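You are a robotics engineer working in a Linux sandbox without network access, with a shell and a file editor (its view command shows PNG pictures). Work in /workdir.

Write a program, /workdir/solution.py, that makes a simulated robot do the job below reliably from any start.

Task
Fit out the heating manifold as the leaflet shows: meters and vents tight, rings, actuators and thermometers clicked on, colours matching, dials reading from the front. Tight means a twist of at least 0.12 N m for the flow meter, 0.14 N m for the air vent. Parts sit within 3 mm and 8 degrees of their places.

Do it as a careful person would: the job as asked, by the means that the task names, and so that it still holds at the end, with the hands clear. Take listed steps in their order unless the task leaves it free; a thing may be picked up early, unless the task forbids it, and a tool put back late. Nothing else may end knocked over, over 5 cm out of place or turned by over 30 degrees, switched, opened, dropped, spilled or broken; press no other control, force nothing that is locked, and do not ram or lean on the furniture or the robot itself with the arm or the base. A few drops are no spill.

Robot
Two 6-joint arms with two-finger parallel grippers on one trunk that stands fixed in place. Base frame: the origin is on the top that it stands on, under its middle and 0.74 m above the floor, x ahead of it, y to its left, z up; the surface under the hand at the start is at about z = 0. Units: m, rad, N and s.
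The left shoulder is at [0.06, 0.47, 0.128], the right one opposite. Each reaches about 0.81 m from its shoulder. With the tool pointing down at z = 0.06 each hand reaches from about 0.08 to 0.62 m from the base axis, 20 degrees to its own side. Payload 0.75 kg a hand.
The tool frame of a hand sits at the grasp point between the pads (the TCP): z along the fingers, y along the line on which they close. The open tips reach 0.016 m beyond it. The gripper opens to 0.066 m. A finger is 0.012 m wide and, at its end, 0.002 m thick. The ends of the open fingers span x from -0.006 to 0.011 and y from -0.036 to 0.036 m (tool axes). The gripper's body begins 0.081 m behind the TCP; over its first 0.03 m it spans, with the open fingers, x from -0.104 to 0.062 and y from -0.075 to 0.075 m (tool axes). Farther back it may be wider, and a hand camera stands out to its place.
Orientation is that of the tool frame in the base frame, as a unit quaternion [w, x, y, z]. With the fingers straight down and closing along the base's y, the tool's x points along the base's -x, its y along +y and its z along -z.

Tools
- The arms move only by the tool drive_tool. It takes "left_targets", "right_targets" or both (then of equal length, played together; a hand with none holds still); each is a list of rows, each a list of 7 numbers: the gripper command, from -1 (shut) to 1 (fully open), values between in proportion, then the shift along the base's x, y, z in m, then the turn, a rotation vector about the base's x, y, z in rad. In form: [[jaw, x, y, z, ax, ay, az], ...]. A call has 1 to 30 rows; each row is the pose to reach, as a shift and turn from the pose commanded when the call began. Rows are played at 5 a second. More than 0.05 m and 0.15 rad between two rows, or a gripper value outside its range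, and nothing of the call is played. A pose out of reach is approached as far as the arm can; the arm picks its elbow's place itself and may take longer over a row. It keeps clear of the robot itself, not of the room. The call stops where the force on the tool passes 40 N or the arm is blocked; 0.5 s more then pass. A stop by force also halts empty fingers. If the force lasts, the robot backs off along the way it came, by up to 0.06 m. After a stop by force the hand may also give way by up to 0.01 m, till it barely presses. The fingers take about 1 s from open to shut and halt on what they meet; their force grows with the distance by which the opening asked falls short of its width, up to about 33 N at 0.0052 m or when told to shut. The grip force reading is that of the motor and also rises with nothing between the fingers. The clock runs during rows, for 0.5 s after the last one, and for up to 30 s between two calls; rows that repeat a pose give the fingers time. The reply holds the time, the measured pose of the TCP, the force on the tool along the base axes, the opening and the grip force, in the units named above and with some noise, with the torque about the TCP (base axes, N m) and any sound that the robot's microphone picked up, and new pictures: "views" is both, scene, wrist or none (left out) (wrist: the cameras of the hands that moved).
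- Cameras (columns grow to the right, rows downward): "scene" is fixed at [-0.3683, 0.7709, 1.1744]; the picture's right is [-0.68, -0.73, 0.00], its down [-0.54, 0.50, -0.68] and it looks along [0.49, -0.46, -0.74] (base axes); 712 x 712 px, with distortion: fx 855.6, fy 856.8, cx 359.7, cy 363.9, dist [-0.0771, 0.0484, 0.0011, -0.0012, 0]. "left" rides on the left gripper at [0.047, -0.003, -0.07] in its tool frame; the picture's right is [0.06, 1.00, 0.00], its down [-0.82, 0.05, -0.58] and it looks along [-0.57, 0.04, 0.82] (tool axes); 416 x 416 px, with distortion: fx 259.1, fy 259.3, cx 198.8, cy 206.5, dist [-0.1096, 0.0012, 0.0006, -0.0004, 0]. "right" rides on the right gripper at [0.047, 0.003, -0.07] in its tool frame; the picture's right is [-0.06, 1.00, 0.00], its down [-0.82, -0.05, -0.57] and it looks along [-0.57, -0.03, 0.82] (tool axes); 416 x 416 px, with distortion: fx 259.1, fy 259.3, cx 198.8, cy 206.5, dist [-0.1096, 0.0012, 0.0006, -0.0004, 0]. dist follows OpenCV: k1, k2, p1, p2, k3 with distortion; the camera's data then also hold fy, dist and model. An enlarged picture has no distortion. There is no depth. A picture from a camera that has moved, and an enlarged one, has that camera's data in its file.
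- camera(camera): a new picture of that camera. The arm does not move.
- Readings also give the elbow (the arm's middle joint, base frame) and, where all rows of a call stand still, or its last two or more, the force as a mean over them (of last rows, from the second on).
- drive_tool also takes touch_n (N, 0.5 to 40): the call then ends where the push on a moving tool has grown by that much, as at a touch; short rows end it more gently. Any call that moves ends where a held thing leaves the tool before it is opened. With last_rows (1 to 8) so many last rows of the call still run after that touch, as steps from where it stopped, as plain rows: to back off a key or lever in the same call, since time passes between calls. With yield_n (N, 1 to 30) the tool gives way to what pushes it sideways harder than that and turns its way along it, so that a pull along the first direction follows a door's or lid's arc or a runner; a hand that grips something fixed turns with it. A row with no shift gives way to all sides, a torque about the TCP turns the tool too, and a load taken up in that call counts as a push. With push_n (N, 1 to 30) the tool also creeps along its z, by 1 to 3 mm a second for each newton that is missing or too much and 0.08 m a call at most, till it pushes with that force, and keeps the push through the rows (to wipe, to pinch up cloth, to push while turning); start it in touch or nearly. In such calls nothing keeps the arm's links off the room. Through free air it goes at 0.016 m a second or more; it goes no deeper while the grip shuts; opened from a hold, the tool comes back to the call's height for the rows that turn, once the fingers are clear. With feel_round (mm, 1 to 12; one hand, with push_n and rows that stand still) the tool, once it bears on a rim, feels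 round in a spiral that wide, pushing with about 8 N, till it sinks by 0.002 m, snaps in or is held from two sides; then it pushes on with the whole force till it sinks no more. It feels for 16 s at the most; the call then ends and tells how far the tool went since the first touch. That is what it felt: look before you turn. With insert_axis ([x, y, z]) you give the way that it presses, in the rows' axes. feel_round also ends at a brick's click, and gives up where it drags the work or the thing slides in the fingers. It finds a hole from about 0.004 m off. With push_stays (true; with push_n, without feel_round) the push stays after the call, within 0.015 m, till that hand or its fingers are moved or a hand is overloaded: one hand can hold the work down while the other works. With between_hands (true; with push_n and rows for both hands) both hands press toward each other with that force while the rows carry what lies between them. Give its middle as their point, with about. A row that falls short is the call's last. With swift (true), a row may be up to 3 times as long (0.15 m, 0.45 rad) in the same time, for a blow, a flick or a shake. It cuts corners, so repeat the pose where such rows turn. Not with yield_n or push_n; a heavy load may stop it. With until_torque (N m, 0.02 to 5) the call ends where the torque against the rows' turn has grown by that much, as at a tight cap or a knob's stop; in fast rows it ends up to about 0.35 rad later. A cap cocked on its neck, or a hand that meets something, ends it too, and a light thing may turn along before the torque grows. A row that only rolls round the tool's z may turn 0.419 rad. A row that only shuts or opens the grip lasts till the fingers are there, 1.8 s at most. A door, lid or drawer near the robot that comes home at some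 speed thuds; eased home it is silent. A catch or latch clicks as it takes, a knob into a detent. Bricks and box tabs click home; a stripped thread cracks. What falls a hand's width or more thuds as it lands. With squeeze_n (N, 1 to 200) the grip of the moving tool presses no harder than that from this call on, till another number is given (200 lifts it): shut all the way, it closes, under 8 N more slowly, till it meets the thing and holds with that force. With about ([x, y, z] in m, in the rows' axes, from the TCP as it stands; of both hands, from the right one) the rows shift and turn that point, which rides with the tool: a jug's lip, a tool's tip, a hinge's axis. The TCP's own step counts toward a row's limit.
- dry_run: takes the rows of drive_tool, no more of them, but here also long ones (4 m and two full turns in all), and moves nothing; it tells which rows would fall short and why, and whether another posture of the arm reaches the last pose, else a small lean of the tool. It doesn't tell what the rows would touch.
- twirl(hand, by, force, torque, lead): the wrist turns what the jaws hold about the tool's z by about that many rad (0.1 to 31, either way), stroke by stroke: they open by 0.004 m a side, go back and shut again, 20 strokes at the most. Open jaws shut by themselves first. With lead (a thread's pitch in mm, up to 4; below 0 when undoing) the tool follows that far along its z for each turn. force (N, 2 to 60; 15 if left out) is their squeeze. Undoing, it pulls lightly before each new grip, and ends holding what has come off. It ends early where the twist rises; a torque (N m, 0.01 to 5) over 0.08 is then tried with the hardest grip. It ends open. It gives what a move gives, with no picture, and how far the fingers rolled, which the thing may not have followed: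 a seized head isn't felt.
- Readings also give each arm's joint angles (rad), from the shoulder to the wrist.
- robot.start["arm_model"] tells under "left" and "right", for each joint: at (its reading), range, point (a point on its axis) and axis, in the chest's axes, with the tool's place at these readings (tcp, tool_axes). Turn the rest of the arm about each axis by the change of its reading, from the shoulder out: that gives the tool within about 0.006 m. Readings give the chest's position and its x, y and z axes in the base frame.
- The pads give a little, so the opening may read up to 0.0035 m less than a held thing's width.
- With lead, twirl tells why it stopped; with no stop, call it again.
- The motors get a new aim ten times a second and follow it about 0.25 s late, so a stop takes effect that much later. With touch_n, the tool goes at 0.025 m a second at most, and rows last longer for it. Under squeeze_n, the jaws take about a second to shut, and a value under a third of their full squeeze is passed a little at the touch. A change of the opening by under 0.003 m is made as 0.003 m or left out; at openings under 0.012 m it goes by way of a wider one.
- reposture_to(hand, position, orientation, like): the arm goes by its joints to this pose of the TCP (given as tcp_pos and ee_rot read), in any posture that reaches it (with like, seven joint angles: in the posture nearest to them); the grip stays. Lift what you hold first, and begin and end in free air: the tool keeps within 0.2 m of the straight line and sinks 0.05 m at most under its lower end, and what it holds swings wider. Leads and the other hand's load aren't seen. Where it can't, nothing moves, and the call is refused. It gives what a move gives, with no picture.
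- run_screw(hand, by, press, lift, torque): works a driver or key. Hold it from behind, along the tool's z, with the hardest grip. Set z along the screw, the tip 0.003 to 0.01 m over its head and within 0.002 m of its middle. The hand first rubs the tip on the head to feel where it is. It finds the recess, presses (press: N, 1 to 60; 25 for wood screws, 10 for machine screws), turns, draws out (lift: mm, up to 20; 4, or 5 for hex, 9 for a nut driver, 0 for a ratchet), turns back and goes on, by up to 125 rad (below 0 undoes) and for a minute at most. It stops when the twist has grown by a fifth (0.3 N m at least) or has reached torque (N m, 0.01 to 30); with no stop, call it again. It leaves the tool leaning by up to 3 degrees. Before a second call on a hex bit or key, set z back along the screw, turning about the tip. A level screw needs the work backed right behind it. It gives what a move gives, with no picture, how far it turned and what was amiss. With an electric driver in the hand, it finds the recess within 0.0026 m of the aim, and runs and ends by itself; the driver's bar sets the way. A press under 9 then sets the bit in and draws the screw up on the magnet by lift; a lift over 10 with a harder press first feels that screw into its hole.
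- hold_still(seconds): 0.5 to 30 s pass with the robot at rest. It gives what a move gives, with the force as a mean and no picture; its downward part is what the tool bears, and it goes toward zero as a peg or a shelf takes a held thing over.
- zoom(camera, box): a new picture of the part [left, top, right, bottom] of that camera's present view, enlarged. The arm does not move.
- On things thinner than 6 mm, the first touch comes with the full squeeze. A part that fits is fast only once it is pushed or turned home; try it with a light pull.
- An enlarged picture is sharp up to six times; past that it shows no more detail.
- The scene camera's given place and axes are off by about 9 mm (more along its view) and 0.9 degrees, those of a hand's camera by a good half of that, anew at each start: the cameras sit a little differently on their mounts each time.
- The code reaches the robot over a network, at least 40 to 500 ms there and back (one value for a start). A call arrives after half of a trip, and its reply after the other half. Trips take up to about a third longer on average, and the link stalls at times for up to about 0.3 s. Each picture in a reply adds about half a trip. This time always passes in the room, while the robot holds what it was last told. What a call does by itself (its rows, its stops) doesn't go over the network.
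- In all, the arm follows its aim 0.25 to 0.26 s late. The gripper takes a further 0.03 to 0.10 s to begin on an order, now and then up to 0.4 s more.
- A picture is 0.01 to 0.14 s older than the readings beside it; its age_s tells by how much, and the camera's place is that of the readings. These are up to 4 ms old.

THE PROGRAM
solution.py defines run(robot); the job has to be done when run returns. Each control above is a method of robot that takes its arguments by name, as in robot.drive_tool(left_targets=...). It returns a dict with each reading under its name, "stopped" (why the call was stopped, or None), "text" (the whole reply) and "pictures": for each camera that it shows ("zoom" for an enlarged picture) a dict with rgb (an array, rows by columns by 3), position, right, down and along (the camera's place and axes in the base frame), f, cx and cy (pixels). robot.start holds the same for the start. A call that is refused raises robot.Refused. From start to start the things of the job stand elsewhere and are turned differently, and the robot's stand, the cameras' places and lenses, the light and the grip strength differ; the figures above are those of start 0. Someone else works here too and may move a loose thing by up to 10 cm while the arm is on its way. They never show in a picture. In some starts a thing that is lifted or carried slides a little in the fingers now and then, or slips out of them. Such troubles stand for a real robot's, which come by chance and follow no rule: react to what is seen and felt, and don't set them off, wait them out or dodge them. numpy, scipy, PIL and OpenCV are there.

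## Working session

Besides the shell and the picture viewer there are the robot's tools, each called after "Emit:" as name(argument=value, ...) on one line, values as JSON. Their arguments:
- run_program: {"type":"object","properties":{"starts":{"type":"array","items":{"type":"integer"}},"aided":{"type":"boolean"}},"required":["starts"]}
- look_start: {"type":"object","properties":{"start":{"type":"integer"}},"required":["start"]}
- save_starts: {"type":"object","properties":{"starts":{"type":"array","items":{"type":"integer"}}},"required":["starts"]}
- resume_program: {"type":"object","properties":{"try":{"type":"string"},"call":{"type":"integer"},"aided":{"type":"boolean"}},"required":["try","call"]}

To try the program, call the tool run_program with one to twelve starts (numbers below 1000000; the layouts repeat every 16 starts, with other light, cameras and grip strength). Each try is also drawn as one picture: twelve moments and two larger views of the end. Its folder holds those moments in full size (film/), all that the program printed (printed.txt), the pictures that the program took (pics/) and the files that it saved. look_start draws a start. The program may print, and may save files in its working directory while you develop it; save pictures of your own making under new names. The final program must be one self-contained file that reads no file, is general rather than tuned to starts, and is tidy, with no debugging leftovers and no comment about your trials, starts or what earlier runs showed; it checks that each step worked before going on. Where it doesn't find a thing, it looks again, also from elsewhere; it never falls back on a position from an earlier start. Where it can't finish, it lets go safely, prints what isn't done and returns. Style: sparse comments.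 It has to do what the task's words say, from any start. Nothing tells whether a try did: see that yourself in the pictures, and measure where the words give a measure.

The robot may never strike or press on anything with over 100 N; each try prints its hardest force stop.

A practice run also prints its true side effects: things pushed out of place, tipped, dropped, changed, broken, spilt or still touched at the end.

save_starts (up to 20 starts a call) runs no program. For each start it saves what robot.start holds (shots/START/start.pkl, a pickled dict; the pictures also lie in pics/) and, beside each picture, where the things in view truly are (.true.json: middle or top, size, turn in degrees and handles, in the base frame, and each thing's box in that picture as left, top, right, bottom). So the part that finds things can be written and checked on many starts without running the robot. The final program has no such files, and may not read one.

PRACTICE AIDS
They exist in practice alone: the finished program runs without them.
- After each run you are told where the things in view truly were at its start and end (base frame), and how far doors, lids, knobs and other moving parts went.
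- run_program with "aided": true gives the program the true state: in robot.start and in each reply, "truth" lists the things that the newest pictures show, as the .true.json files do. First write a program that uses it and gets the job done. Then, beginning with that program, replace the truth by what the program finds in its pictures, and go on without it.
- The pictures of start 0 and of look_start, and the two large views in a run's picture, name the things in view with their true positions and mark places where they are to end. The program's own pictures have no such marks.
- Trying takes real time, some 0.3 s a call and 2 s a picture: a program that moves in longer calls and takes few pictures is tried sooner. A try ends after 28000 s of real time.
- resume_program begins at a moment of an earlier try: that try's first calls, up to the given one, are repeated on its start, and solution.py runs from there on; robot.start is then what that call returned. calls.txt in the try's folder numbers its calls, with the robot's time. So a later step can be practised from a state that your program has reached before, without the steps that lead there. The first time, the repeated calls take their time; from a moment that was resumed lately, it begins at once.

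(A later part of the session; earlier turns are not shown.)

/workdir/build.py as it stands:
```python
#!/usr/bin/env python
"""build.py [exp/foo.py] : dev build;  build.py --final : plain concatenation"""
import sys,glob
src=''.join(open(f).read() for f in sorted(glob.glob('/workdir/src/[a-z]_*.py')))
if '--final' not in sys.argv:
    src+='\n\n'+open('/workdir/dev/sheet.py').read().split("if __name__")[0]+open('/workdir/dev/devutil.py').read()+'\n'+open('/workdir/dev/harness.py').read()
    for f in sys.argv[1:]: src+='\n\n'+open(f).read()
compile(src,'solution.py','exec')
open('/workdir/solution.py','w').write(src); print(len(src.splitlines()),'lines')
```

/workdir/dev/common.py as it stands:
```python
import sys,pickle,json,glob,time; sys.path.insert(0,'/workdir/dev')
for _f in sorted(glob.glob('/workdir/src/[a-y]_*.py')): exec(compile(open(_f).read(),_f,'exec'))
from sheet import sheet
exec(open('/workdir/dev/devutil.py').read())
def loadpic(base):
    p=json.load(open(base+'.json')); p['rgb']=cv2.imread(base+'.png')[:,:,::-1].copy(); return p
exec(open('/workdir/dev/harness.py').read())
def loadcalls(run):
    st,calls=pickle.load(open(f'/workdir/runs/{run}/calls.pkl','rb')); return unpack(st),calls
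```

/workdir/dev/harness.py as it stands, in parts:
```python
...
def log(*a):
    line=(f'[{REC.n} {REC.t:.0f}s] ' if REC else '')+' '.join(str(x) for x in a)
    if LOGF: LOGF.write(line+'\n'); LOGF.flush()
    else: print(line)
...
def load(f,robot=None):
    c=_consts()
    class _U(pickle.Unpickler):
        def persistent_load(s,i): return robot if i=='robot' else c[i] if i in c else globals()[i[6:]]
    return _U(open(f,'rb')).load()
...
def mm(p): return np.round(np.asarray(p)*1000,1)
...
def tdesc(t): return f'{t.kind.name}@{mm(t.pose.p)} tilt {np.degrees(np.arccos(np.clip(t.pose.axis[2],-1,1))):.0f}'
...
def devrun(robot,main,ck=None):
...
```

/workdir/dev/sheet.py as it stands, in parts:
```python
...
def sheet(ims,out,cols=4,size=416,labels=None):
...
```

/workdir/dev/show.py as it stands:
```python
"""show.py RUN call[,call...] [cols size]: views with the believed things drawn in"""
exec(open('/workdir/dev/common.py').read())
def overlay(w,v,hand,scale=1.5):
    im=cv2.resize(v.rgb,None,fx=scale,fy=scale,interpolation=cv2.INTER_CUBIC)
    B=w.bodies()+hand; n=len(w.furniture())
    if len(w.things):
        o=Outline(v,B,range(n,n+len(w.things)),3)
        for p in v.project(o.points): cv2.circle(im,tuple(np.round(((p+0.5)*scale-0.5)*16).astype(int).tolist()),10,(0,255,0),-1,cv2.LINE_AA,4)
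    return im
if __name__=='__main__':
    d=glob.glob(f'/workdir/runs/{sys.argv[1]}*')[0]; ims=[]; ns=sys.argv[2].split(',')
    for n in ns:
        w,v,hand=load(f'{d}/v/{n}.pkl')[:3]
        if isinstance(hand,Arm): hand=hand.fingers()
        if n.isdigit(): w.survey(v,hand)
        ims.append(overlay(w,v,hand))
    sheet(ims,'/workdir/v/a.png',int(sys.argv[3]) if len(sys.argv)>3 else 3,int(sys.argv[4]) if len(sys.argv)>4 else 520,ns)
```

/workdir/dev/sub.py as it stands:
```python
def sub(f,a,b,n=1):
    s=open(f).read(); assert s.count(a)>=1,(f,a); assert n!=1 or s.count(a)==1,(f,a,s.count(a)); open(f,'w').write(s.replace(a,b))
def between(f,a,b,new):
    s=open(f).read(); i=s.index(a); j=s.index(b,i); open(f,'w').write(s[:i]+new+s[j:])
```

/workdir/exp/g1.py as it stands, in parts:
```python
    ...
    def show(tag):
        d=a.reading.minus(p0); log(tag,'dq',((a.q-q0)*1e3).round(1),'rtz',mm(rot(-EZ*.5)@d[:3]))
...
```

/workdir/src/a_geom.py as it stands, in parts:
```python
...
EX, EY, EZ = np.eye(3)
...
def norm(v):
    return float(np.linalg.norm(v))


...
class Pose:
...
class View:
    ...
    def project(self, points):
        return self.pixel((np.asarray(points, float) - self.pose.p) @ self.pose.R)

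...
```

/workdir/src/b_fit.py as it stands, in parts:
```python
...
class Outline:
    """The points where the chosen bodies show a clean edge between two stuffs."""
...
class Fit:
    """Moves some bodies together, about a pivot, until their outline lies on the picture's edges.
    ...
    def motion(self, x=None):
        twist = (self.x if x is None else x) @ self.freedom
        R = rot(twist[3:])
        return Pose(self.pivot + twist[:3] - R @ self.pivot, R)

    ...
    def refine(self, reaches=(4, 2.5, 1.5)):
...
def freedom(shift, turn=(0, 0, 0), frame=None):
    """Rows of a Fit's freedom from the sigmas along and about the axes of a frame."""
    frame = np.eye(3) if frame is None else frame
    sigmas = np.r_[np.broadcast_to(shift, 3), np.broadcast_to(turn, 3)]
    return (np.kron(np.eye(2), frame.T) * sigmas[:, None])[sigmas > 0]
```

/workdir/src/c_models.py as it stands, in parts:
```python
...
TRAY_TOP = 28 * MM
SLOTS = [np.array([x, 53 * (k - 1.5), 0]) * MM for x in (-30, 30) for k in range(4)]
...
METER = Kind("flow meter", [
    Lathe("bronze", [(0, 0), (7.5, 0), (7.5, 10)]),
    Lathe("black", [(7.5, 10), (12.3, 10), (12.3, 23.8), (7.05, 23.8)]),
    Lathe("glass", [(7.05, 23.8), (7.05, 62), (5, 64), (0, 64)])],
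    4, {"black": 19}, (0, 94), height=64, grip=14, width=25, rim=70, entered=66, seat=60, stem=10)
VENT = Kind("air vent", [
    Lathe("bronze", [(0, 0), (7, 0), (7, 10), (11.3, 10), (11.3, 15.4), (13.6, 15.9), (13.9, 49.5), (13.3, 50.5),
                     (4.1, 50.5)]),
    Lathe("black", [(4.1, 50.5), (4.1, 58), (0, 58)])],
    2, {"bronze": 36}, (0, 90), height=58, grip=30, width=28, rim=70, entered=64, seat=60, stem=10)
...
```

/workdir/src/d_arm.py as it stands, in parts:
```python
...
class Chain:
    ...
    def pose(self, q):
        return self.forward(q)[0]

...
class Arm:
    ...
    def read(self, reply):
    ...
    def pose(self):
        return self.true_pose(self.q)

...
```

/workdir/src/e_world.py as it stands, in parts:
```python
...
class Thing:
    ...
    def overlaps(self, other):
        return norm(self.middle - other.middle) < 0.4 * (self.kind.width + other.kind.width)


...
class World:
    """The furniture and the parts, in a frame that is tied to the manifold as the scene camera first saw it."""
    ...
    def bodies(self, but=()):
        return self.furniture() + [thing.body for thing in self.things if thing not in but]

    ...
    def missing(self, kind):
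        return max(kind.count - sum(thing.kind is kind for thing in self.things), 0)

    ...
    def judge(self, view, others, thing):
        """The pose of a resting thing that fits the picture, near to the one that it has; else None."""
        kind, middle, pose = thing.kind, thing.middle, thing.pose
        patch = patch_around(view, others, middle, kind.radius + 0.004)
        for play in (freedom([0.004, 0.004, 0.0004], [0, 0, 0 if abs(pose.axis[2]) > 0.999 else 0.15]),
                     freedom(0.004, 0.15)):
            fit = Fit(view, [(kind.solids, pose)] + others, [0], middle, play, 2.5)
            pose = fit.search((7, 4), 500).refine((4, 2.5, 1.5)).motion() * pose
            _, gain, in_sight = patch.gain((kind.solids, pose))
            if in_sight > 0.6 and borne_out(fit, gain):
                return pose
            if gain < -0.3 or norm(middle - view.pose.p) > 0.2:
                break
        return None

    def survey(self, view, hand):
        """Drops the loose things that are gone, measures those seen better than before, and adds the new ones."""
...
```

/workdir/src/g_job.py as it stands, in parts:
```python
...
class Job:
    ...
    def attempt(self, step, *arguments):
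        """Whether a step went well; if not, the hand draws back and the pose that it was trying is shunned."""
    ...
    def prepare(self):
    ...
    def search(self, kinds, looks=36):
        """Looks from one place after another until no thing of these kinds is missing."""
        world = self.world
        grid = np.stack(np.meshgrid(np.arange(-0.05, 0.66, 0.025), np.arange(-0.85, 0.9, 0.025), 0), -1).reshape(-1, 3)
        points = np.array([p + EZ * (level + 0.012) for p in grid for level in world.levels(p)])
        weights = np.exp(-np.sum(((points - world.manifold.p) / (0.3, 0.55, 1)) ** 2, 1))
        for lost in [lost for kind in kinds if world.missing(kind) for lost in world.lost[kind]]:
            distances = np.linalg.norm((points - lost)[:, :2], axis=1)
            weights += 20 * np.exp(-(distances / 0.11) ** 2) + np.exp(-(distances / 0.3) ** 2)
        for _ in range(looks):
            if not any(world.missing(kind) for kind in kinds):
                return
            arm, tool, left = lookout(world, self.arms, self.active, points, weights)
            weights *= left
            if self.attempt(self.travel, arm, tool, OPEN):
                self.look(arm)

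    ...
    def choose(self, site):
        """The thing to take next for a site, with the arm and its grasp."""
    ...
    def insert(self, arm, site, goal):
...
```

View /workdir/v/a.png

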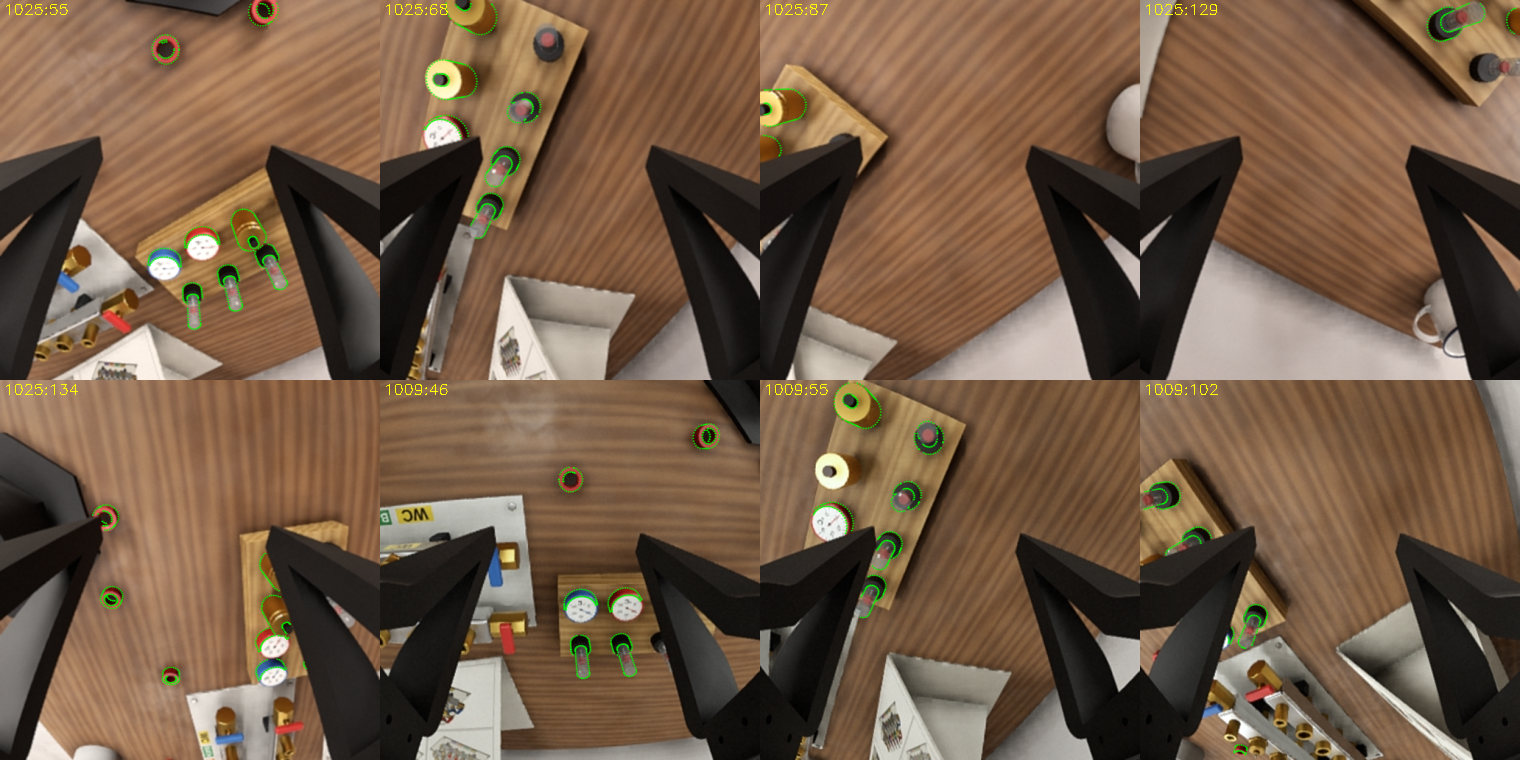

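```bash
cd /workdir; cat src/b_fit.py
```

```text
# ---------------------------------------------------------------- fitting solids to pictures

# Each stuff's colour in shade and in light, and the scatter of its log red/green and green/blue.
COLOURS = {
    "wood": ((66, 42, 26), (150, 112, 84), 0.045, 0.06),
    "tray": ((57, 35, 14), (179, 137, 88), 0.04, 0.07),
    "plate": ((90, 84, 75), (215, 207, 198), 0.035, 0.05),
    "steel": ((75, 65, 54), (205, 199, 194), 0.04, 0.06),
    "brass": ((67, 41, 11), (222, 193, 118), 0.05, 0.14),
    "bronze": ((45, 23, 2), (175, 134, 56), 0.06, 0.17),
    "black": ((8, 5, 2), (54, 48, 41), 0.09, 0.12),
    "grey": ((42, 36, 31), (145, 136, 128), 0.04, 0.05),
    "white": ((88, 74, 60), (220, 212, 205), 0.04, 0.05),
    "dial": ((167, 157, 149), (245, 236, 234), 0.05, 0.05),
    "glass": ((56, 43, 38), (148, 118, 104), 0.15, 0.07),
    "red": ((62, 8, 4), (190, 65, 57), 0.22, 0.12),
    "wine": ((22, 0, 0), (75, 11, 9), 0.23, 0.06),
    "blue": ((21, 29, 49), (92, 125, 174), 0.17, 0.12),
    "yellow": ((110, 87, 22), (235, 210, 85), 0.05, 0.15),
    "green": ((28, 62, 26), (94, 140, 93), 0.13, 0.08),
    "orange": ((130, 62, 24), (220, 142, 85), 0.08, 0.13),
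    "purple": ((58, 35, 72), (134, 100, 156), 0.07, 0.12),
}
STUFF = list(COLOURS)


def features(rgb):
    log = np.log(np.asarray(rgb, np.float32) + 10)
    return np.stack([log.mean(-1), log[..., 0] - log[..., 1], log[..., 1] - log[..., 2]], -1)


SHADE, LIGHT = (features([row[k] for row in COLOURS.values()]) for k in (0, 1))
MEAN, TREND = (LIGHT + SHADE) / 2, (LIGHT - SHADE) / 3
SCATTER = np.array([(0, *row[2:]) for row in COLOURS.values()], np.float32)
SPREAD = np.hypot(TREND, SCATTER)
UNKNOWN = 2.0


def balanced(image):
    """The features of a picture without its colour cast, going by the table's wood."""
    image, wood = cv2.GaussianBlur(image, (0, 0), 0.7), np.array([108, 76, 53], np.float32)
    some, gain = image[::4, ::4].reshape(-1, 3), 1
    for window in ((1.0, 0.16, 0.22), (0.7, 0.08, 0.12)):
        near = some[np.all(np.abs(features(some * gain) - features(wood)) < window, -1)]
        if len(near) > 200:
            shift = np.median(np.log(wood / near), 0)
            gain = np.exp(shift - 0.4 * shift.mean())
    return features(image * gain)


class Patch:
    """The colours at some pixels, set against what the known bodies would show there."""

    def __init__(self, view, bodies, uv, area=1.0):
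        u, v = np.clip(np.round(uv).astype(int), 0, view.size - 1).T
        self.eye, self.rays, self.seen, self.area = view.pose.p, view.rays(uv), view.free(uv, 0), area
        self.depth, self.stuff, self.owner = cast(bodies, self.eye, self.rays)
        off = view.tones[v, u][:, None] - MEAN
        light = off[..., 0] / TREND[:, 0]
        oddness = light ** 2 + sum(((off[..., k] - light * TREND[:, k]) / SCATTER[:, k]) ** 2 for k in (1, 2))
        self.misfit = np.minimum(oddness / 2 + np.log(TREND[:, 0] * SCATTER[:, 1:].prod(1)), UNKNOWN)

    def gain(self, body):
        """How much better a body explains the colours: in all, for each pixel, and the share of it in sight."""
        depth, stuff, owner = cast([body], self.eye, self.rays)
        shown = np.flatnonzero((owner == 0) & (depth < self.depth) & self.seen)
        total = np.clip(self.misfit[shown, self.stuff[shown]] - self.misfit[shown, stuff[shown]], -3, 3).sum()
        return total * self.area, total / max(len(shown), 1), len(shown) / max(np.sum(owner == 0), 1)


def patch_around(view, bodies, point, radius, steps=40):
    reach = np.linspace(-1, 1, steps) * 1.25 * radius * view.f[0] / max((point - view.pose.p) @ view.pose.axis, 0.03)
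    grid = np.stack(np.meshgrid(reach, reach), -1).reshape(-1, 2)
    return Patch(view, bodies, view.project(point) + grid, (reach[1] - reach[0]) ** 2)


class Outline:
    """The points where the chosen bodies show a clean edge between two stuffs."""

    def __init__(self, view, bodies, chosen, step=3.0, gap=2.0, margin=3):
        eye = view.pose.p
        points, tangents, source = [], [], []
        for k in chosen:
            solids, pose = bodies[k]
            local = pose.inv()(eye)
            for solid in solids:
                spacing = step * norm(local - solid.middle) / view.f[0]
                for p, t in solid.curves(local, spacing):
                    points.append(pose(p))
                    tangents.append(t @ pose.R.T)
                    source.append(np.full(len(p), k))
        points, tangents, source = map(np.concatenate, (points, tangents, source))
        uv = view.project(points)
        along = view.project(points + 1e-5 * tangents) - uv
        length = np.linalg.norm(along, axis=1)
        normal = np.c_[along[:, 1], -along[:, 0]] / np.maximum(length, 1e-12)[:, None]
        ahead = (points - eye) @ view.pose.axis > 0.5 * np.linalg.norm(points - eye, axis=1)
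        keep = np.flatnonzero(ahead & (length > 1e-9) & (view.free(uv, margin) if margin > 0
                                                         else view.inside(uv, margin)))

        def both_sides(width):
            probes = np.r_[uv[keep] - width * normal[keep], uv[keep] + width * normal[keep]]
            return [a.reshape(2, -1) for a in cast(bodies, eye, view.rays(probes))]

        depth, stuff, _ = both_sides(0.08)
        miss = np.abs(depth.min(0) - np.linalg.norm(points[keep] - eye, axis=1))
        good = (stuff[0] != stuff[1]) & (miss < 0.002 + 0.01 * depth.min(0))
        keep, stuff = keep[good], stuff[:, good]
        change = MEAN[stuff[1]] - MEAN[stuff[0]]
        weight = change / (SPREAD[stuff[0]] ** 2 + SPREAD[stuff[1]] ** 2)
        contrast = np.sum(weight * change, 1)
        good = (both_sides(gap)[1] == stuff).all(0) & (contrast > 3)
        keep = keep[good]
        self.points, self.normal, self.source = points[keep], normal[keep], source[keep]
        self.stuff = stuff[:, good]
        self.weight = weight[good] / contrast[good, None]

    def __len__(self):
        return len(self.points)

    def measure(self, view, uv, reach):
        """How far along its normal each edge lies in the picture, and how strong it is (1: as expected)."""
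        s = np.arange(-int(2 * reach) - 5, int(2 * reach) + 6) / 2
        rgb = view.sample(uv[:, None] + s[None, :, None] * self.normal[:, None])
        level = ndimage.gaussian_filter1d(np.einsum("nsk,nk->ns", features(rgb), self.weight), 1.0, axis=1)
        rise = level[:, 8:-2] - level[:, 2:-8]
        best = (np.minimum(rise, 0.9) + 0.1 * rise - 0.2 * (s[5:-5] / reach) ** 2).argmax(1)
        row = np.arange(len(best))
        window = rgb[row[:, None], best[:, None] + np.arange(11)]
        before = window[:, :2].mean(1)
        change = window[:, -2:].mean(1) - before
        share = np.einsum("nsk,nk->ns", window - before[:, None], change)
        share = np.clip(share / np.maximum((change ** 2).sum(1), 1)[:, None], 0, 1)
        return s[best + 5] + (0.5 - share[:, 1:-1].mean(1)) * 4.5, rise[row, best]


class Fit:
    """Moves some bodies together, about a pivot, until their outline lies on the picture's edges.

    freedom has one row (shift, turn) for each way in which they may move, one sigma long.
    """

    def __init__(self, view, bodies, chosen, pivot, freedom, step=3.0):
        self.view, self.bodies, self.chosen, self.step = view, bodies, list(chosen), step
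        self.pivot, self.freedom = np.array(pivot, float), np.array(freedom, float)
        self.x = np.zeros(len(self.freedom))
        self.covariance = np.eye(len(self.x))
        self.count, self.share = 0, 0.0

    def motion(self, x=None):
        twist = (self.x if x is None else x) @ self.freedom
        R = rot(twist[3:])
        return Pose(self.pivot + twist[:3] - R @ self.pivot, R)

    def outline(self, step, **options):
        move = self.motion()
        bodies = [(solids, move * pose if k in self.chosen else pose)
                  for k, (solids, pose) in enumerate(self.bodies)]
        edges = Outline(self.view, bodies, self.chosen, step, **options)
        edges.rest = move.inv()(edges.points)
        return edges

    def flow(self, edges):
        uv = self.view.project(self.motion()(edges.rest))
        return uv, np.stack([(self.view.project(self.motion(self.x + 1e-4 * e)(edges.rest)) - uv) / 1e-4
                             for e in np.eye(len(self.x))], -1)

    def search(self, widths=(7, 4), tries=2500):
        """Random search through the freedom, for a start that is many pixels off."""
        rng = np.random.default_rng(0)
        edges = self.outline(self.step * 1.5, margin=-15)
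        if len(edges) < 8:
            return self
        some = rng.permutation(len(edges))[:260]
        uv, flow = (a[some] for a in self.flow(edges))
        normal, weight = edges.normal[some], edges.weight[some].astype(np.float32)
        metric = np.einsum("nik,nil->kl", flow, flow) / len(uv)
        trials = rng.normal(size=(tries, len(self.x))) * 1.3 - self.x
        trials[0] = 0
        size = self.view.size
        for width in widths:
            blurred = features(cv2.GaussianBlur(self.view.image, (0, 0), width / 2.5))
            jitter = np.linalg.cholesky(np.linalg.inv(metric * len(self.x) / width ** 2 + 4 * np.eye(len(self.x))))
            for _ in range(2):
                at = uv + np.einsum("nik,tk->tni", flow, trials)
                rise, seen = 0, True
                for side in (-1, 1):
                    ij = np.round(at + side * 0.55 * width * normal).astype(np.int32)
                    u, v = np.clip(ij[..., 0], 0, size[0] - 1), np.clip(ij[..., 1], 0, size[1] - 1)
                    seen = seen & (u == ij[..., 0]) & (v == ij[..., 1]) & ~self.view.blocked[v, u]
                    rise = rise + side * np.einsum("tnk,nk->tn", blurred[v, u], weight)
                score = np.where(seen, np.clip(rise, -0.6, 0.6), 0.08).mean(1)
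                score -= 0.004 * np.sum((trials + self.x) ** 2, 1)
                top = trials[np.argsort(-score)[:20]]
                children = np.repeat(top, max(tries // 80, 4), 0)
                trials = np.r_[top, children + rng.normal(size=children.shape) @ jitter.T * 0.8]
        self.x = self.x + top[0]
        return self

    def refine(self, reaches=(4, 2.5, 1.5)):
        edges = None
        for reach in reaches:
            if edges is None or drift > 0.7:
                edges, drift = self.outline(self.step), 0.0
            self.count, self.share = 0, 0.0
            if len(edges) < 8:
                return self
            uv, flow = self.flow(edges)
            offset, strength = edges.measure(self.view, uv, reach)
            slope = np.einsum("nik,ni->nk", flow, edges.normal)
            trust = np.clip((strength - 0.15) / 0.25, 0, 1)
            change = np.zeros(len(self.x))
            for k in range(8):
                scale = max(reach * 0.7 ** k, 0.3 * reach, 0.55)
                weight = trust / (1 + ((offset - slope @ change) / scale) ** 2) ** 2 / 0.8 ** 2
                normal = slope.T @ (slope * weight[:, None]) + np.eye(len(self.x))
                change = np.linalg.solve(normal, slope.T @ (weight * offset) - self.x)
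            self.x = self.x + change
            drift += np.abs(slope @ change).mean()
            self.edges, self.covariance = edges, np.linalg.inv(normal)
            self.hits = (strength > 0.22) & (np.abs(offset - slope @ change) < 0.9)
            self.count, self.share = int(self.hits.sum()), float(self.hits.mean())
        return self


def freedom(shift, turn=(0, 0, 0), frame=None):
    """Rows of a Fit's freedom from the sigmas along and about the axes of a frame."""
    frame = np.eye(3) if frame is None else frame
    sigmas = np.r_[np.broadcast_to(shift, 3), np.broadcast_to(turn, 3)]
    return (np.kron(np.eye(2), frame.T) * sigmas[:, None])[sigmas > 0]
```

```bash
cd /workdir; export OMP_NUM_THREADS=1 OPENBLAS_NUM_THREADS=1; cat > dev/k11.py <<'E'
exec(open('/workdir/dev/show.py').read().split("if __name__")[0])
ims=[];names=[]
def crop(v,B,centre,k=6):
    im=cv2.resize(v.rgb,None,fx=k,fy=k,interpolation=cv2.INTER_CUBIC)
    o=Outline(v,B,[0],2.5)
    for p in v.project(o.points): cv2.circle(im,tuple(np.round((p+0.5)*k-0.5).astype(int).tolist()),2,(0,255,0),-1)
    u=np.clip((v.project(centre)*k).astype(int),220,416*k-220); return im[u[1]-220:u[1]+220,u[0]-220:u[0]+220]
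for r,c,slot in (('036_start1025',68,7),('036_start1025',129,7),('036_start1009',55,2)):
        w,v,hand=load(f'/workdir/runs/{r}/v/{c}.pkl'); w.survey(v,hand)
        kind=METER if slot>3 else VENT
        t=Thing(kind,w.tray*Pose(SLOTS[slot]+EZ*(TRAY_TOP-kind.stem)))
        others=w.bodies([x for x in w.things if x.overlaps(t)])+hand
        ims.append(crop(v,[t.body]+others,t.middle))
        fit=Fit(v,[t.body]+others,[0],t.middle,freedom([0.004,0.004,0.0004],[0,0,0]),2.5).search((7,4),500); a=mm((fit.motion()*t.pose).p-t.pose.p); fit.refine((4,2.5,1.5))
        print(a,mm((fit.motion()*t.pose).p-t.pose.p),fit.count,fit.share)
        ims.append(crop(v,[(kind.solids,fit.motion()*t.pose)]+others,t.middle))
        fit=Fit(v,[t.body]+others,[0],t.middle,freedom([0.004,0.004,0.0004],[0,0,0]),2.5).refine((4,2.5,1.5))
        print('  no search',mm((fit.motion()*t.pose).p-t.pose.p),fit.count,fit.share)
sheet(ims,'/workdir/v/a.png',6,250)
E
python dev/k11.py
```

```text
[-3.2  3.  -0.1] [-4.2  4.6  0. ] 26 0.3333333333333333
  no search [-1.3 -0.1 -0.1] 54 0.7012987012987013
[ 2.6 -3.6  0. ] [ 2.1 -3.4 -0. ] 23 0.21904761904761905
  no search [-2.3  0.7 -0. ] 38 0.40860215053763443
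[12.2  5.4 -0.1] [10.3  3.9 -0. ] 30 0.26548672566371684
  no search [ 0.6  1.9 -0. ] 40 0.3508771929824561
```

View /workdir/v/a.png

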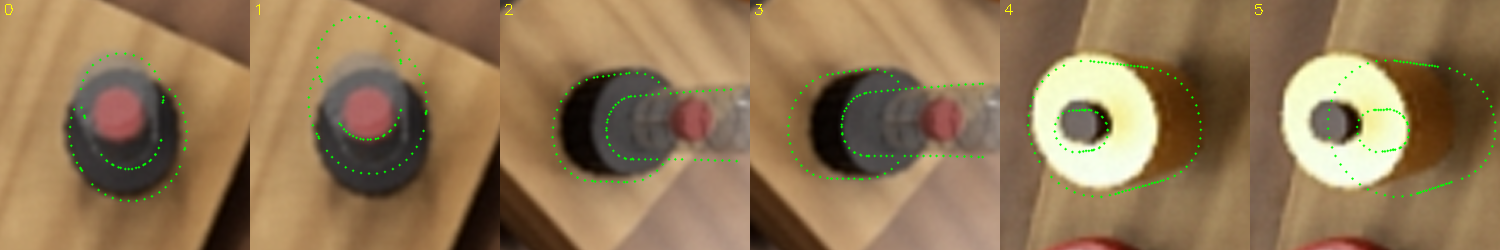

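```bash
cd /workdir; python - <<'E'
import sys; sys.path.insert(0,'/workdir/dev')
from sub import *
sub('src/e_world.py','''            fit = Fit(view, [(kind.solids, pose)] + others, [0], middle, play, 2.5)
            pose = fit.search((7, 4), 500).refine((4, 2.5, 1.5)).motion() * pose
''','''            near, far = (Fit(view, [(kind.solids, pose)] + others, [0], middle, play, 2.5) for _ in range(2))
            fit = max(near.refine(), far.search((7, 4), 500).refine(), key=lambda fit: fit.count)
            pose = fit.motion() * pose
''')
sub('src/g_job.py','''        for lost in [lost for kind in kinds''','''        if any(kind.stem and world.missing(kind) for kind in kinds):
            weights[np.isclose(points[:, 2], TRAY_TOP + 0.012)] *= 12
        for lost in [lost for kind in kinds''')
E
cat > exp/foot.py <<'E'
def foot(job):
    job.prepare(); w=job.world
    def r(t): return min(norm((t.middle-a.shoulder)[:2]) for a in job.arms)
    t=min([t for t in w.things if t.loose],key=r); log('NEAREST',tdesc(t),mm(r(t)))
    site=next(s for s in w.sites if s.kind is t.kind); r0=r(t)
    loose=World.loose; choose=Job.choose
    def choose2(self,site):
        World.loose=lambda w,kind: [x for x in loose(w,kind) if r(x)<r0+0.004]
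        try: return choose(self,site)
        finally: World.loose=loose
    Job.choose=choose2
    for k in range(12):
        if job.active.held: break
        job.attempt(job.fetch,site)
    SUMMARY.append('held %s after %d'%(bool(job.active.held),k))
    for k in range(3):
        if job.active.held: job.attempt(job.deliver,site,True)
def run(robot): devrun(robot,foot)
E
python build.py exp/foot.py; rm -rf runs/036_*
```

```text
2296 lines
```

Emit:
run_program(starts=[1009,1025,1041,1057,1073,1089,1105,1121])

```text
start 1009: the program ran to its end; ended at 171 s after 85 calls; force stops 0; side effects: none; picture: runs/037_start1009/film.png
truly, at the start (base frame, m): lock collar middle [0.201, 0.228, 0.006], turned -72.0 degrees; lock collar middle [0.142, -0.04, 0.006], turned 150.0 degrees; lock collar middle [0.181, 0.465, 0.006], turned 98.0 degrees; lock collar middle [0.159, 0.372, 0.006], turned 152.0 degrees; flow meter middle [0.402, 0.392, 0.05], turned -91.0 degrees; valve adapter ring middle [0.166, -0.173, 0.006], turned -106.0 degrees; yellow actuator middle [0.127, -0.296, 0.026], turned -128.0 degrees; flow meter middle [0.401, 0.339, 0.05], turned -91.0 degrees; valve adapter ring middle [0.222, -0.308, 0.006], turned -74.0 degrees; green actuator middle [0.38, -0.289, 0.021], turned -179.0 degrees; flow meter middle [0.4, 0.286, 0.05], turned -91.0 degrees; valve adapter ring middle [0.31, -0.269, 0.006], turned -71.0 degrees; orange actuator middle [0.226, -0.427, 0.026], turned -98.0 degrees; flow meter middle [0.399, 0.233, 0.05], turned -91.0 degrees; valve adapter ring middle [0.309, -0.328, 0.006], turned -75.0 degrees; purple actuator middle [0.335, -0.406, 0.026], turned -87.0 degrees
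truly, at the end (base frame, m): lock collar middle [0.201, 0.228, 0.006], turned -72.0 degrees; lock collar middle [0.142, -0.04, 0.006], turned 150.0 degrees; lock collar middle [0.32, 0.566, 0.006], turned 115.0 degrees; lock collar middle [0.159, 0.372, 0.006], turned 152.0 degrees; flow meter middle [0.402, 0.392, 0.05], turned -91.0 degrees; valve adapter ring middle [0.166, -0.173, 0.006], turned -106.0 degrees; yellow actuator middle [0.127, -0.296, 0.026], turned -128.0 degrees; flow meter middle [0.401, 0.339, 0.05], turned -91.0 degrees; flow meter middle [0.4, 0.286, 0.05], turned -91.0 degrees; valve adapter ring middle [0.31, -0.269, 0.006], turned -71.0 degrees; orange actuator middle [0.226, -0.427, 0.026], turned -98.0 degrees; flow meter middle [0.399, 0.233, 0.05], turned -91.0 degrees; purple actuator middle [0.335, -0.406, 0.026], turned -87.0 degrees; air vent middle [0.342, 0.393, 0.047], turned -91.0 degrees; red thermometer middle [0.34, 0.287, 0.024], turned -91.0 degrees; air vent middle [0.341, 0.34, 0.047], turned -91.0 degrees
calls 85 pics 36 sim 171s real 179s cpu 33s mishaps 0 held True after 1

start 1025: the program ran to its end; ended at 229 s after 104 calls; force stops 0; side effects: none; picture: runs/037_start1025/film.png
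truly, at the start (base frame, m): lock collar middle [0.201, 0.228, 0.006], turned -72.0 degrees; lock collar middle [0.142, -0.04, 0.006], turned 150.0 degrees; lock collar middle [0.181, 0.465, 0.006], turned 98.0 degrees; flow meter middle [0.402, 0.392, 0.05], turned -91.0 degrees; valve adapter ring middle [0.166, -0.173, 0.006], turned -106.0 degrees; yellow actuator middle [0.127, -0.296, 0.026], turned -128.0 degrees; flow meter middle [0.401, 0.339, 0.05], turned -91.0 degrees; valve adapter ring middle [0.222, -0.308, 0.006], turned -74.0 degrees; green actuator middle [0.38, -0.289, 0.021], turned -179.0 degrees; flow meter middle [0.4, 0.286, 0.05], turned -91.0 degrees; valve adapter ring middle [0.31, -0.269, 0.006], turned -71.0 degrees; orange actuator middle [0.226, -0.427, 0.026], turned -98.0 degrees; flow meter middle [0.399, 0.233, 0.05], turned -91.0 degrees; valve adapter ring middle [0.309, -0.328, 0.006], turned -75.0 degrees; purple actuator middle [0.335, -0.406, 0.026], turned -87.0 degrees; air vent middle [0.342, 0.393, 0.047], turned -91.0 degrees
truly, at the end (base frame, m): lock collar middle [0.201, 0.228, 0.006], turned -72.0 degrees; lock collar middle [0.142, -0.04, 0.006], turned 150.0 degrees; lock collar middle [0.145, 0.05, 0.006], turned 8.0 degrees; flow meter middle [0.402, 0.392, 0.05], turned -91.0 degrees; valve adapter ring middle [0.166, -0.173, 0.006], turned -106.0 degrees; yellow actuator middle [0.127, -0.296, 0.026], turned -128.0 degrees; flow meter middle [0.401, 0.339, 0.05], turned -91.0 degrees; valve adapter ring middle [0.222, -0.308, 0.006], turned -74.0 degrees; green actuator middle [0.38, -0.289, 0.021], turned -179.0 degrees; flow meter middle [0.4, 0.286, 0.05], turned -91.0 degrees; valve adapter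 ring middle [0.31, -0.269, 0.006], turned -71.0 degrees; orange actuator middle [0.226, -0.427, 0.026], turned -98.0 degrees; flow meter middle [0.399, 0.233, 0.05], turned -91.0 degrees; valve adapter ring middle [0.309, -0.328, 0.006], turned -75.0 degrees; purple actuator middle [0.335, -0.406, 0.026], turned -87.0 degrees; air vent middle [0.342, 0.393, 0.047], turned -91.0 degrees
calls 104 pics 46 sim 229s real 251s cpu 59s mishaps 0 held True after 1

start 1041: the program ran to its end; ended at 315 s after 163 calls; force stops 0; side effects: none; picture: runs/037_start1041/film.png
truly, at the start (base frame, m): lock collar middle [0.201, 0.228, 0.006], turned -72.0 degrees; lock collar middle [0.142, -0.04, 0.006], turned 150.0 degrees; lock collar middle [0.181, 0.465, 0.006], turned 98.0 degrees; lock collar middle [0.159, 0.371, 0.006], turned 152.0 degrees; flow meter middle [0.403, 0.392, 0.05], turned -91.0 degrees; flow meter middle [0.402, 0.339, 0.05], turned -91.0 degrees; valve adapter ring middle [0.222, -0.308, 0.006], turned -74.0 degrees; green actuator middle [0.38, -0.289, 0.021], turned -179.0 degrees; flow meter middle [0.401, 0.286, 0.05], turned -91.0 degrees; valve adapter ring middle [0.31, -0.27, 0.006], turned -71.0 degrees; orange actuator middle [0.226, -0.427, 0.026], turned -98.0 degrees; flow meter middle [0.4, 0.233, 0.05], turned -91.0 degrees; valve adapter ring middle [0.309, -0.329, 0.006], turned -75.0 degrees; purple actuator middle [0.334, -0.406, 0.026], turned -87.0 degrees; air vent middle [0.343, 0.393, 0.047], turned -91.0 degrees; red thermometer middle [0.341, 0.287, 0.024], turned -91.0 degrees
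truly, at the end (base frame, m): lock collar middle [0.201, 0.228, 0.006], turned -72.0 degrees; lock collar middle [0.142, -0.04, 0.006], turned 150.0 degrees; lock collar middle [0.13, 0.052, 0.006], turned -127.0 degrees; lock collar middle [0.159, 0.371, 0.006], turned 152.0 degrees; flow meter middle [0.403, 0.392, 0.05], turned -91.0 degrees; valve adapter ring middle [0.166, -0.173, 0.006], turned -106.0 degrees; flow meter middle [0.402, 0.339, 0.05], turned -91.0 degrees; valve adapter ring middle [0.222, -0.308, 0.006], turned -74.0 degrees; green actuator middle [0.38, -0.289, 0.021], turned -179.0 degrees; flow meter middle [0.401, 0.286, 0.05], turned -91.0 degrees; valve adapter ring middle [0.31, -0.27, 0.006], turned -71.0 degrees; flow meter middle [0.4, 0.233, 0.05], turned -91.0 degrees; valve adapter ring middle [0.309, -0.329, 0.006], turned -75.0 degrees; purple actuator middle [0.334, -0.406, 0.026], turned -87.0 degrees; air vent middle [0.343, 0.393, 0.047], turned -91.0 degrees; red thermometer middle [0.341, 0.287, 0.024], turned -91.0 degrees
calls 163 pics 71 sim 314s real 310s cpu 46s mishaps 0 held True after 2

start 1057: the program ran to its end; ended at 160 s after 81 calls; force stops 0; side effects: none; picture: runs/037_start1057/film.png
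truly, at the start (base frame, m): lock collar middle [0.201, 0.228, 0.006], turned -72.0 degrees; lock collar middle [0.142, -0.04, 0.006], turned 150.0 degrees; lock collar middle [0.181, 0.465, 0.006], turned 98.0 degrees; lock collar middle [0.159, 0.372, 0.006], turned 152.0 degrees; flow meter middle [0.402, 0.392, 0.05], turned -91.0 degrees; valve adapter ring middle [0.166, -0.173, 0.006], turned -106.0 degrees; yellow actuator middle [0.127, -0.296, 0.026], turned -128.0 degrees; flow meter middle [0.401, 0.339, 0.05], turned -91.0 degrees; valve adapter ring middle [0.222, -0.308, 0.006], turned -74.0 degrees; green actuator middle [0.38, -0.289, 0.021], turned -179.0 degrees; flow meter middle [0.4, 0.286, 0.05], turned -91.0 degrees; valve adapter ring middle [0.31, -0.269, 0.006], turned -71.0 degrees; orange actuator middle [0.226, -0.427, 0.026], turned -98.0 degrees; flow meter middle [0.399, 0.233, 0.05], turned -91.0 degrees; valve adapter ring middle [0.309, -0.328, 0.006], turned -75.0 degrees; purple actuator middle [0.335, -0.406, 0.026], turned -87.0 degrees
truly, at the end (base frame, m): lock collar middle [0.201, 0.228, 0.006], turned -72.0 degrees; lock collar middle [0.142, -0.04, 0.006], turned 150.0 degrees; lock collar middle [0.324, 0.555, 0.006], turned 114.0 degrees; lock collar middle [0.159, 0.372, 0.006], turned 152.0 degrees; valve adapter ring middle [0.166, -0.173, 0.006], turned -106.0 degrees; yellow actuator middle [0.127, -0.296, 0.026], turned -128.0 degrees; valve adapter ring middle [0.222, -0.308, 0.006], turned -74.0 degrees; green actuator middle [0.38, -0.289, 0.021], turned -179.0 degrees; orange actuator middle [0.226, -0.427, 0.026], turned -98.0 degrees; valve adapter ring middle [0.309, -0.328, 0.006], turned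 -75.0 degrees; purple actuator middle [0.335, -0.406, 0.026], turned -87.0 degrees; fittings holder middle [0.371, 0.313, 0.014], turned -91.0 degrees; enamel mug middle [0.63, 0.6, 0.04], turned -50.0 degrees
calls 81 pics 37 sim 160s real 175s cpu 32s mishaps 0 held True after 1

start 1073: the program ran to its end; ended at 278 s after 143 calls; force stops 0; side effects: none; picture: runs/037_start1073/film.png
truly, at the start (base frame, m): lock collar middle [0.201, 0.228, 0.006], turned -72.0 degrees; lock collar middle [0.142, -0.04, 0.006], turned 150.0 degrees; lock collar middle [0.181, 0.465, 0.006], turned 98.0 degrees; lock collar middle [0.159, 0.372, 0.006], turned 152.0 degrees; flow meter middle [0.402, 0.392, 0.05], turned -91.0 degrees; valve adapter ring middle [0.166, -0.173, 0.006], turned -106.0 degrees; yellow actuator middle [0.127, -0.296, 0.026], turned -128.0 degrees; flow meter middle [0.401, 0.339, 0.05], turned -91.0 degrees; valve adapter ring middle [0.222, -0.308, 0.006], turned -74.0 degrees; green actuator middle [0.38, -0.289, 0.021], turned -179.0 degrees; flow meter middle [0.4, 0.286, 0.05], turned -91.0 degrees; valve adapter ring middle [0.31, -0.269, 0.006], turned -71.0 degrees; orange actuator middle [0.226, -0.427, 0.026], turned -98.0 degrees; flow meter middle [0.399, 0.233, 0.05], turned -91.0 degrees; valve adapter ring middle [0.309, -0.328, 0.006], turned -75.0 degrees; purple actuator middle [0.335, -0.406, 0.026], turned -87.0 degrees
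truly, at the end (base frame, m): lock collar middle [0.201, 0.228, 0.006], turned -72.0 degrees; lock collar middle [0.142, -0.04, 0.006], turned 150.0 degrees; lock collar middle [0.387, 0.49, 0.006], turned 110.0 degrees; lock collar middle [0.159, 0.372, 0.006], turned 152.0 degrees; flow meter middle [0.402, 0.392, 0.05], turned -91.0 degrees; valve adapter ring middle [0.166, -0.173, 0.006], turned -106.0 degrees; yellow actuator middle [0.127, -0.296, 0.026], turned -128.0 degrees; flow meter middle [0.401, 0.339, 0.05], turned -91.0 degrees; valve adapter ring middle [0.222, -0.308, 0.006], turned -74.0 degrees; green actuator middle [0.38, -0.289, 0.021], turned -179.0 degrees; flow meter middle [0.4, 0.286, 0.05], turned -91.0 degrees; valve adapter ring middle [0.31, -0.269, 0.006], turned -71.0 degrees; orange actuator middle [0.226, -0.427, 0.026], turned -98.0 degrees; flow meter middle [0.399, 0.233, 0.05], turned -91.0 degrees; valve adapter ring middle [0.309, -0.328, 0.006], turned -75.0 degrees; purple actuator middle [0.335, -0.406, 0.026], turned -87.0 degrees
calls 143 pics 61 sim 277s real 274s cpu 42s mishaps 0 held True after 2

start 1089: the program ran to its end; ended at 254 s after 132 calls; force stops 0; side effects: none; picture: runs/037_start1089/film.png
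truly, at the start (base frame, m): lock collar middle [0.201, 0.228, 0.006], turned -72.0 degrees; lock collar middle [0.142, -0.04, 0.006], turned 150.0 degrees; lock collar middle [0.181, 0.465, 0.006], turned 98.0 degrees; lock collar middle [0.159, 0.372, 0.006], turned 152.0 degrees; flow meter middle [0.402, 0.392, 0.05], turned -91.0 degrees; flow meter middle [0.401, 0.339, 0.05], turned -91.0 degrees; valve adapter ring middle [0.222, -0.308, 0.006], turned -74.0 degrees; green actuator middle [0.38, -0.289, 0.021], turned -179.0 degrees; flow meter middle [0.4, 0.286, 0.05], turned -91.0 degrees; valve adapter ring middle [0.31, -0.269, 0.006], turned -71.0 degrees; orange actuator middle [0.226, -0.427, 0.026], turned -98.0 degrees; flow meter middle [0.399, 0.233, 0.05], turned -91.0 degrees; valve adapter ring middle [0.309, -0.328, 0.006], turned -75.0 degrees; purple actuator middle [0.335, -0.406, 0.026], turned -87.0 degrees; air vent middle [0.342, 0.393, 0.047], turned -91.0 degrees; red thermometer middle [0.34, 0.287, 0.024], turned -91.0 degrees
truly, at the end (base frame, m): lock collar middle [0.142, -0.04, 0.006], turned 150.0 degrees; lock collar middle [0.126, 0.055, 0.006], turned 24.0 degrees; lock collar middle [0.159, 0.372, 0.006], turned 152.0 degrees; flow meter middle [0.402, 0.392, 0.05], turned -91.0 degrees; valve adapter ring middle [0.166, -0.173, 0.006], turned -106.0 degrees; yellow actuator middle [0.127, -0.296, 0.026], turned -128.0 degrees; flow meter middle [0.401, 0.339, 0.05], turned -91.0 degrees; valve adapter ring middle [0.222, -0.308, 0.006], turned -74.0 degrees; green actuator middle [0.38, -0.289, 0.021], turned -179.0 degrees; flow meter middle [0.4, 0.286, 0.05], turned -91.0 degrees; valve adapter ring middle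 [0.31, -0.269, 0.006], turned -71.0 degrees; orange actuator middle [0.226, -0.427, 0.026], turned -98.0 degrees; flow meter middle [0.399, 0.233, 0.05], turned -91.0 degrees; valve adapter ring middle [0.309, -0.328, 0.006], turned -75.0 degrees; purple actuator middle [0.335, -0.406, 0.026], turned -87.0 degrees; air vent middle [0.342, 0.393, 0.047], turned -91.0 degrees
calls 132 pics 60 sim 253s real 261s cpu 44s mishaps 0 held True after 1

start 1105: the program ran to its end; ended at 202 s after 125 calls; force stops 0; side effects: none; picture: runs/037_start1105/film.png
truly, at the start (base frame, m): lock collar middle [0.201, 0.228, 0.006], turned -72.0 degrees; lock collar middle [0.142, -0.04, 0.006], turned 150.0 degrees; lock collar middle [0.181, 0.465, 0.006], turned 98.0 degrees; lock collar middle [0.159, 0.371, 0.006], turned 152.0 degrees; flow meter middle [0.403, 0.392, 0.05], turned -91.0 degrees; valve adapter ring middle [0.166, -0.173, 0.006], turned -106.0 degrees; yellow actuator middle [0.127, -0.296, 0.026], turned -128.0 degrees; flow meter middle [0.402, 0.339, 0.05], turned -91.0 degrees; valve adapter ring middle [0.222, -0.308, 0.006], turned -74.0 degrees; green actuator middle [0.38, -0.289, 0.021], turned -179.0 degrees; flow meter middle [0.401, 0.286, 0.05], turned -91.0 degrees; valve adapter ring middle [0.31, -0.27, 0.006], turned -71.0 degrees; orange actuator middle [0.226, -0.427, 0.026], turned -98.0 degrees; flow meter middle [0.4, 0.233, 0.05], turned -91.0 degrees; valve adapter ring middle [0.309, -0.329, 0.006], turned -75.0 degrees; purple actuator middle [0.334, -0.406, 0.026], turned -87.0 degrees
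truly, at the end (base frame, m): lock collar middle [0.142, -0.04, 0.006], turned 150.0 degrees; lock collar middle [0.134, 0.049, 0.006], turned 35.0 degrees; lock collar middle [0.159, 0.371, 0.006], turned 152.0 degrees; flow meter middle [0.403, 0.392, 0.05], turned -91.0 degrees; valve adapter ring middle [0.166, -0.173, 0.006], turned -106.0 degrees; yellow actuator middle [0.127, -0.296, 0.026], turned -128.0 degrees; flow meter middle [0.402, 0.339, 0.05], turned -91.0 degrees; valve adapter ring middle [0.222, -0.308, 0.006], turned -74.0 degrees; green actuator middle [0.38, -0.289, 0.021], turned -179.0 degrees; flow meter middle [0.401, 0.286, 0.05], turned -91.0 degrees; valve adapter ring middle [0.31, -0.27, 0.006], turned -71.0 degrees; orange actuator middle [0.226, -0.427, 0.026], turned -98.0 degrees; flow meter middle [0.4, 0.233, 0.05], turned -91.0 degrees; valve adapter ring middle [0.309, -0.329, 0.006], turned -75.0 degrees; purple actuator middle [0.334, -0.406, 0.026], turned -87.0 degrees; air vent middle [0.343, 0.393, 0.047], turned -91.0 degrees
calls 125 pics 56 sim 202s real 221s cpu 36s mishaps 0 held True after 2

start 1121: the program ran to its end; ended at 272 s after 146 calls; force stops 0; side effects: none; picture: runs/037_start1121/film.png
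truly, at the start (base frame, m): lock collar middle [0.201, 0.228, 0.006], turned -72.0 degrees; lock collar middle [0.142, -0.04, 0.006], turned 150.0 degrees; lock collar middle [0.181, 0.465, 0.006], turned 98.0 degrees; lock collar middle [0.159, 0.371, 0.006], turned 152.0 degrees; flow meter middle [0.403, 0.392, 0.05], turned -91.0 degrees; valve adapter ring middle [0.166, -0.173, 0.006], turned -106.0 degrees; yellow actuator middle [0.127, -0.296, 0.026], turned -128.0 degrees; flow meter middle [0.402, 0.339, 0.05], turned -91.0 degrees; valve adapter ring middle [0.222, -0.308, 0.006], turned -74.0 degrees; green actuator middle [0.38, -0.289, 0.021], turned -179.0 degrees; flow meter middle [0.401, 0.286, 0.05], turned -91.0 degrees; valve adapter ring middle [0.31, -0.27, 0.006], turned -71.0 degrees; orange actuator middle [0.226, -0.427, 0.026], turned -98.0 degrees; flow meter middle [0.4, 0.233, 0.05], turned -91.0 degrees; valve adapter ring middle [0.309, -0.329, 0.006], turned -75.0 degrees; purple actuator middle [0.334, -0.406, 0.026], turned -87.0 degrees
truly, at the end (base frame, m): lock collar middle [0.201, 0.228, 0.006], turned -72.0 degrees; lock collar middle [0.202, 0.393, 0.006], turned 101.0 degrees; lock collar middle [0.159, 0.371, 0.006], turned 152.0 degrees; flow meter middle [0.403, 0.392, 0.05], turned -91.0 degrees; yellow actuator middle [0.127, -0.296, 0.026], turned -128.0 degrees; flow meter middle [0.402, 0.339, 0.05], turned -91.0 degrees; valve adapter ring middle [0.222, -0.308, 0.006], turned -74.0 degrees; flow meter middle [0.401, 0.286, 0.05], turned -91.0 degrees; valve adapter ring middle [0.31, -0.27, 0.006], turned -71.0 degrees; orange actuator middle [0.226, -0.427, 0.026], turned -98.0 degrees; flow meter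 middle [0.4, 0.233, 0.05], turned -91.0 degrees; valve adapter ring middle [0.309, -0.329, 0.006], turned -75.0 degrees; purple actuator middle [0.334, -0.406, 0.026], turned -87.0 degrees; air vent middle [0.343, 0.393, 0.047], turned -91.0 degrees; red thermometer middle [0.341, 0.287, 0.024], turned -91.0 degrees; air vent middle [0.342, 0.34, 0.047], turned -91.0 degrees
calls 146 pics 51 sim 272s real 255s cpu 38s mishaps 11 held False after 11
```

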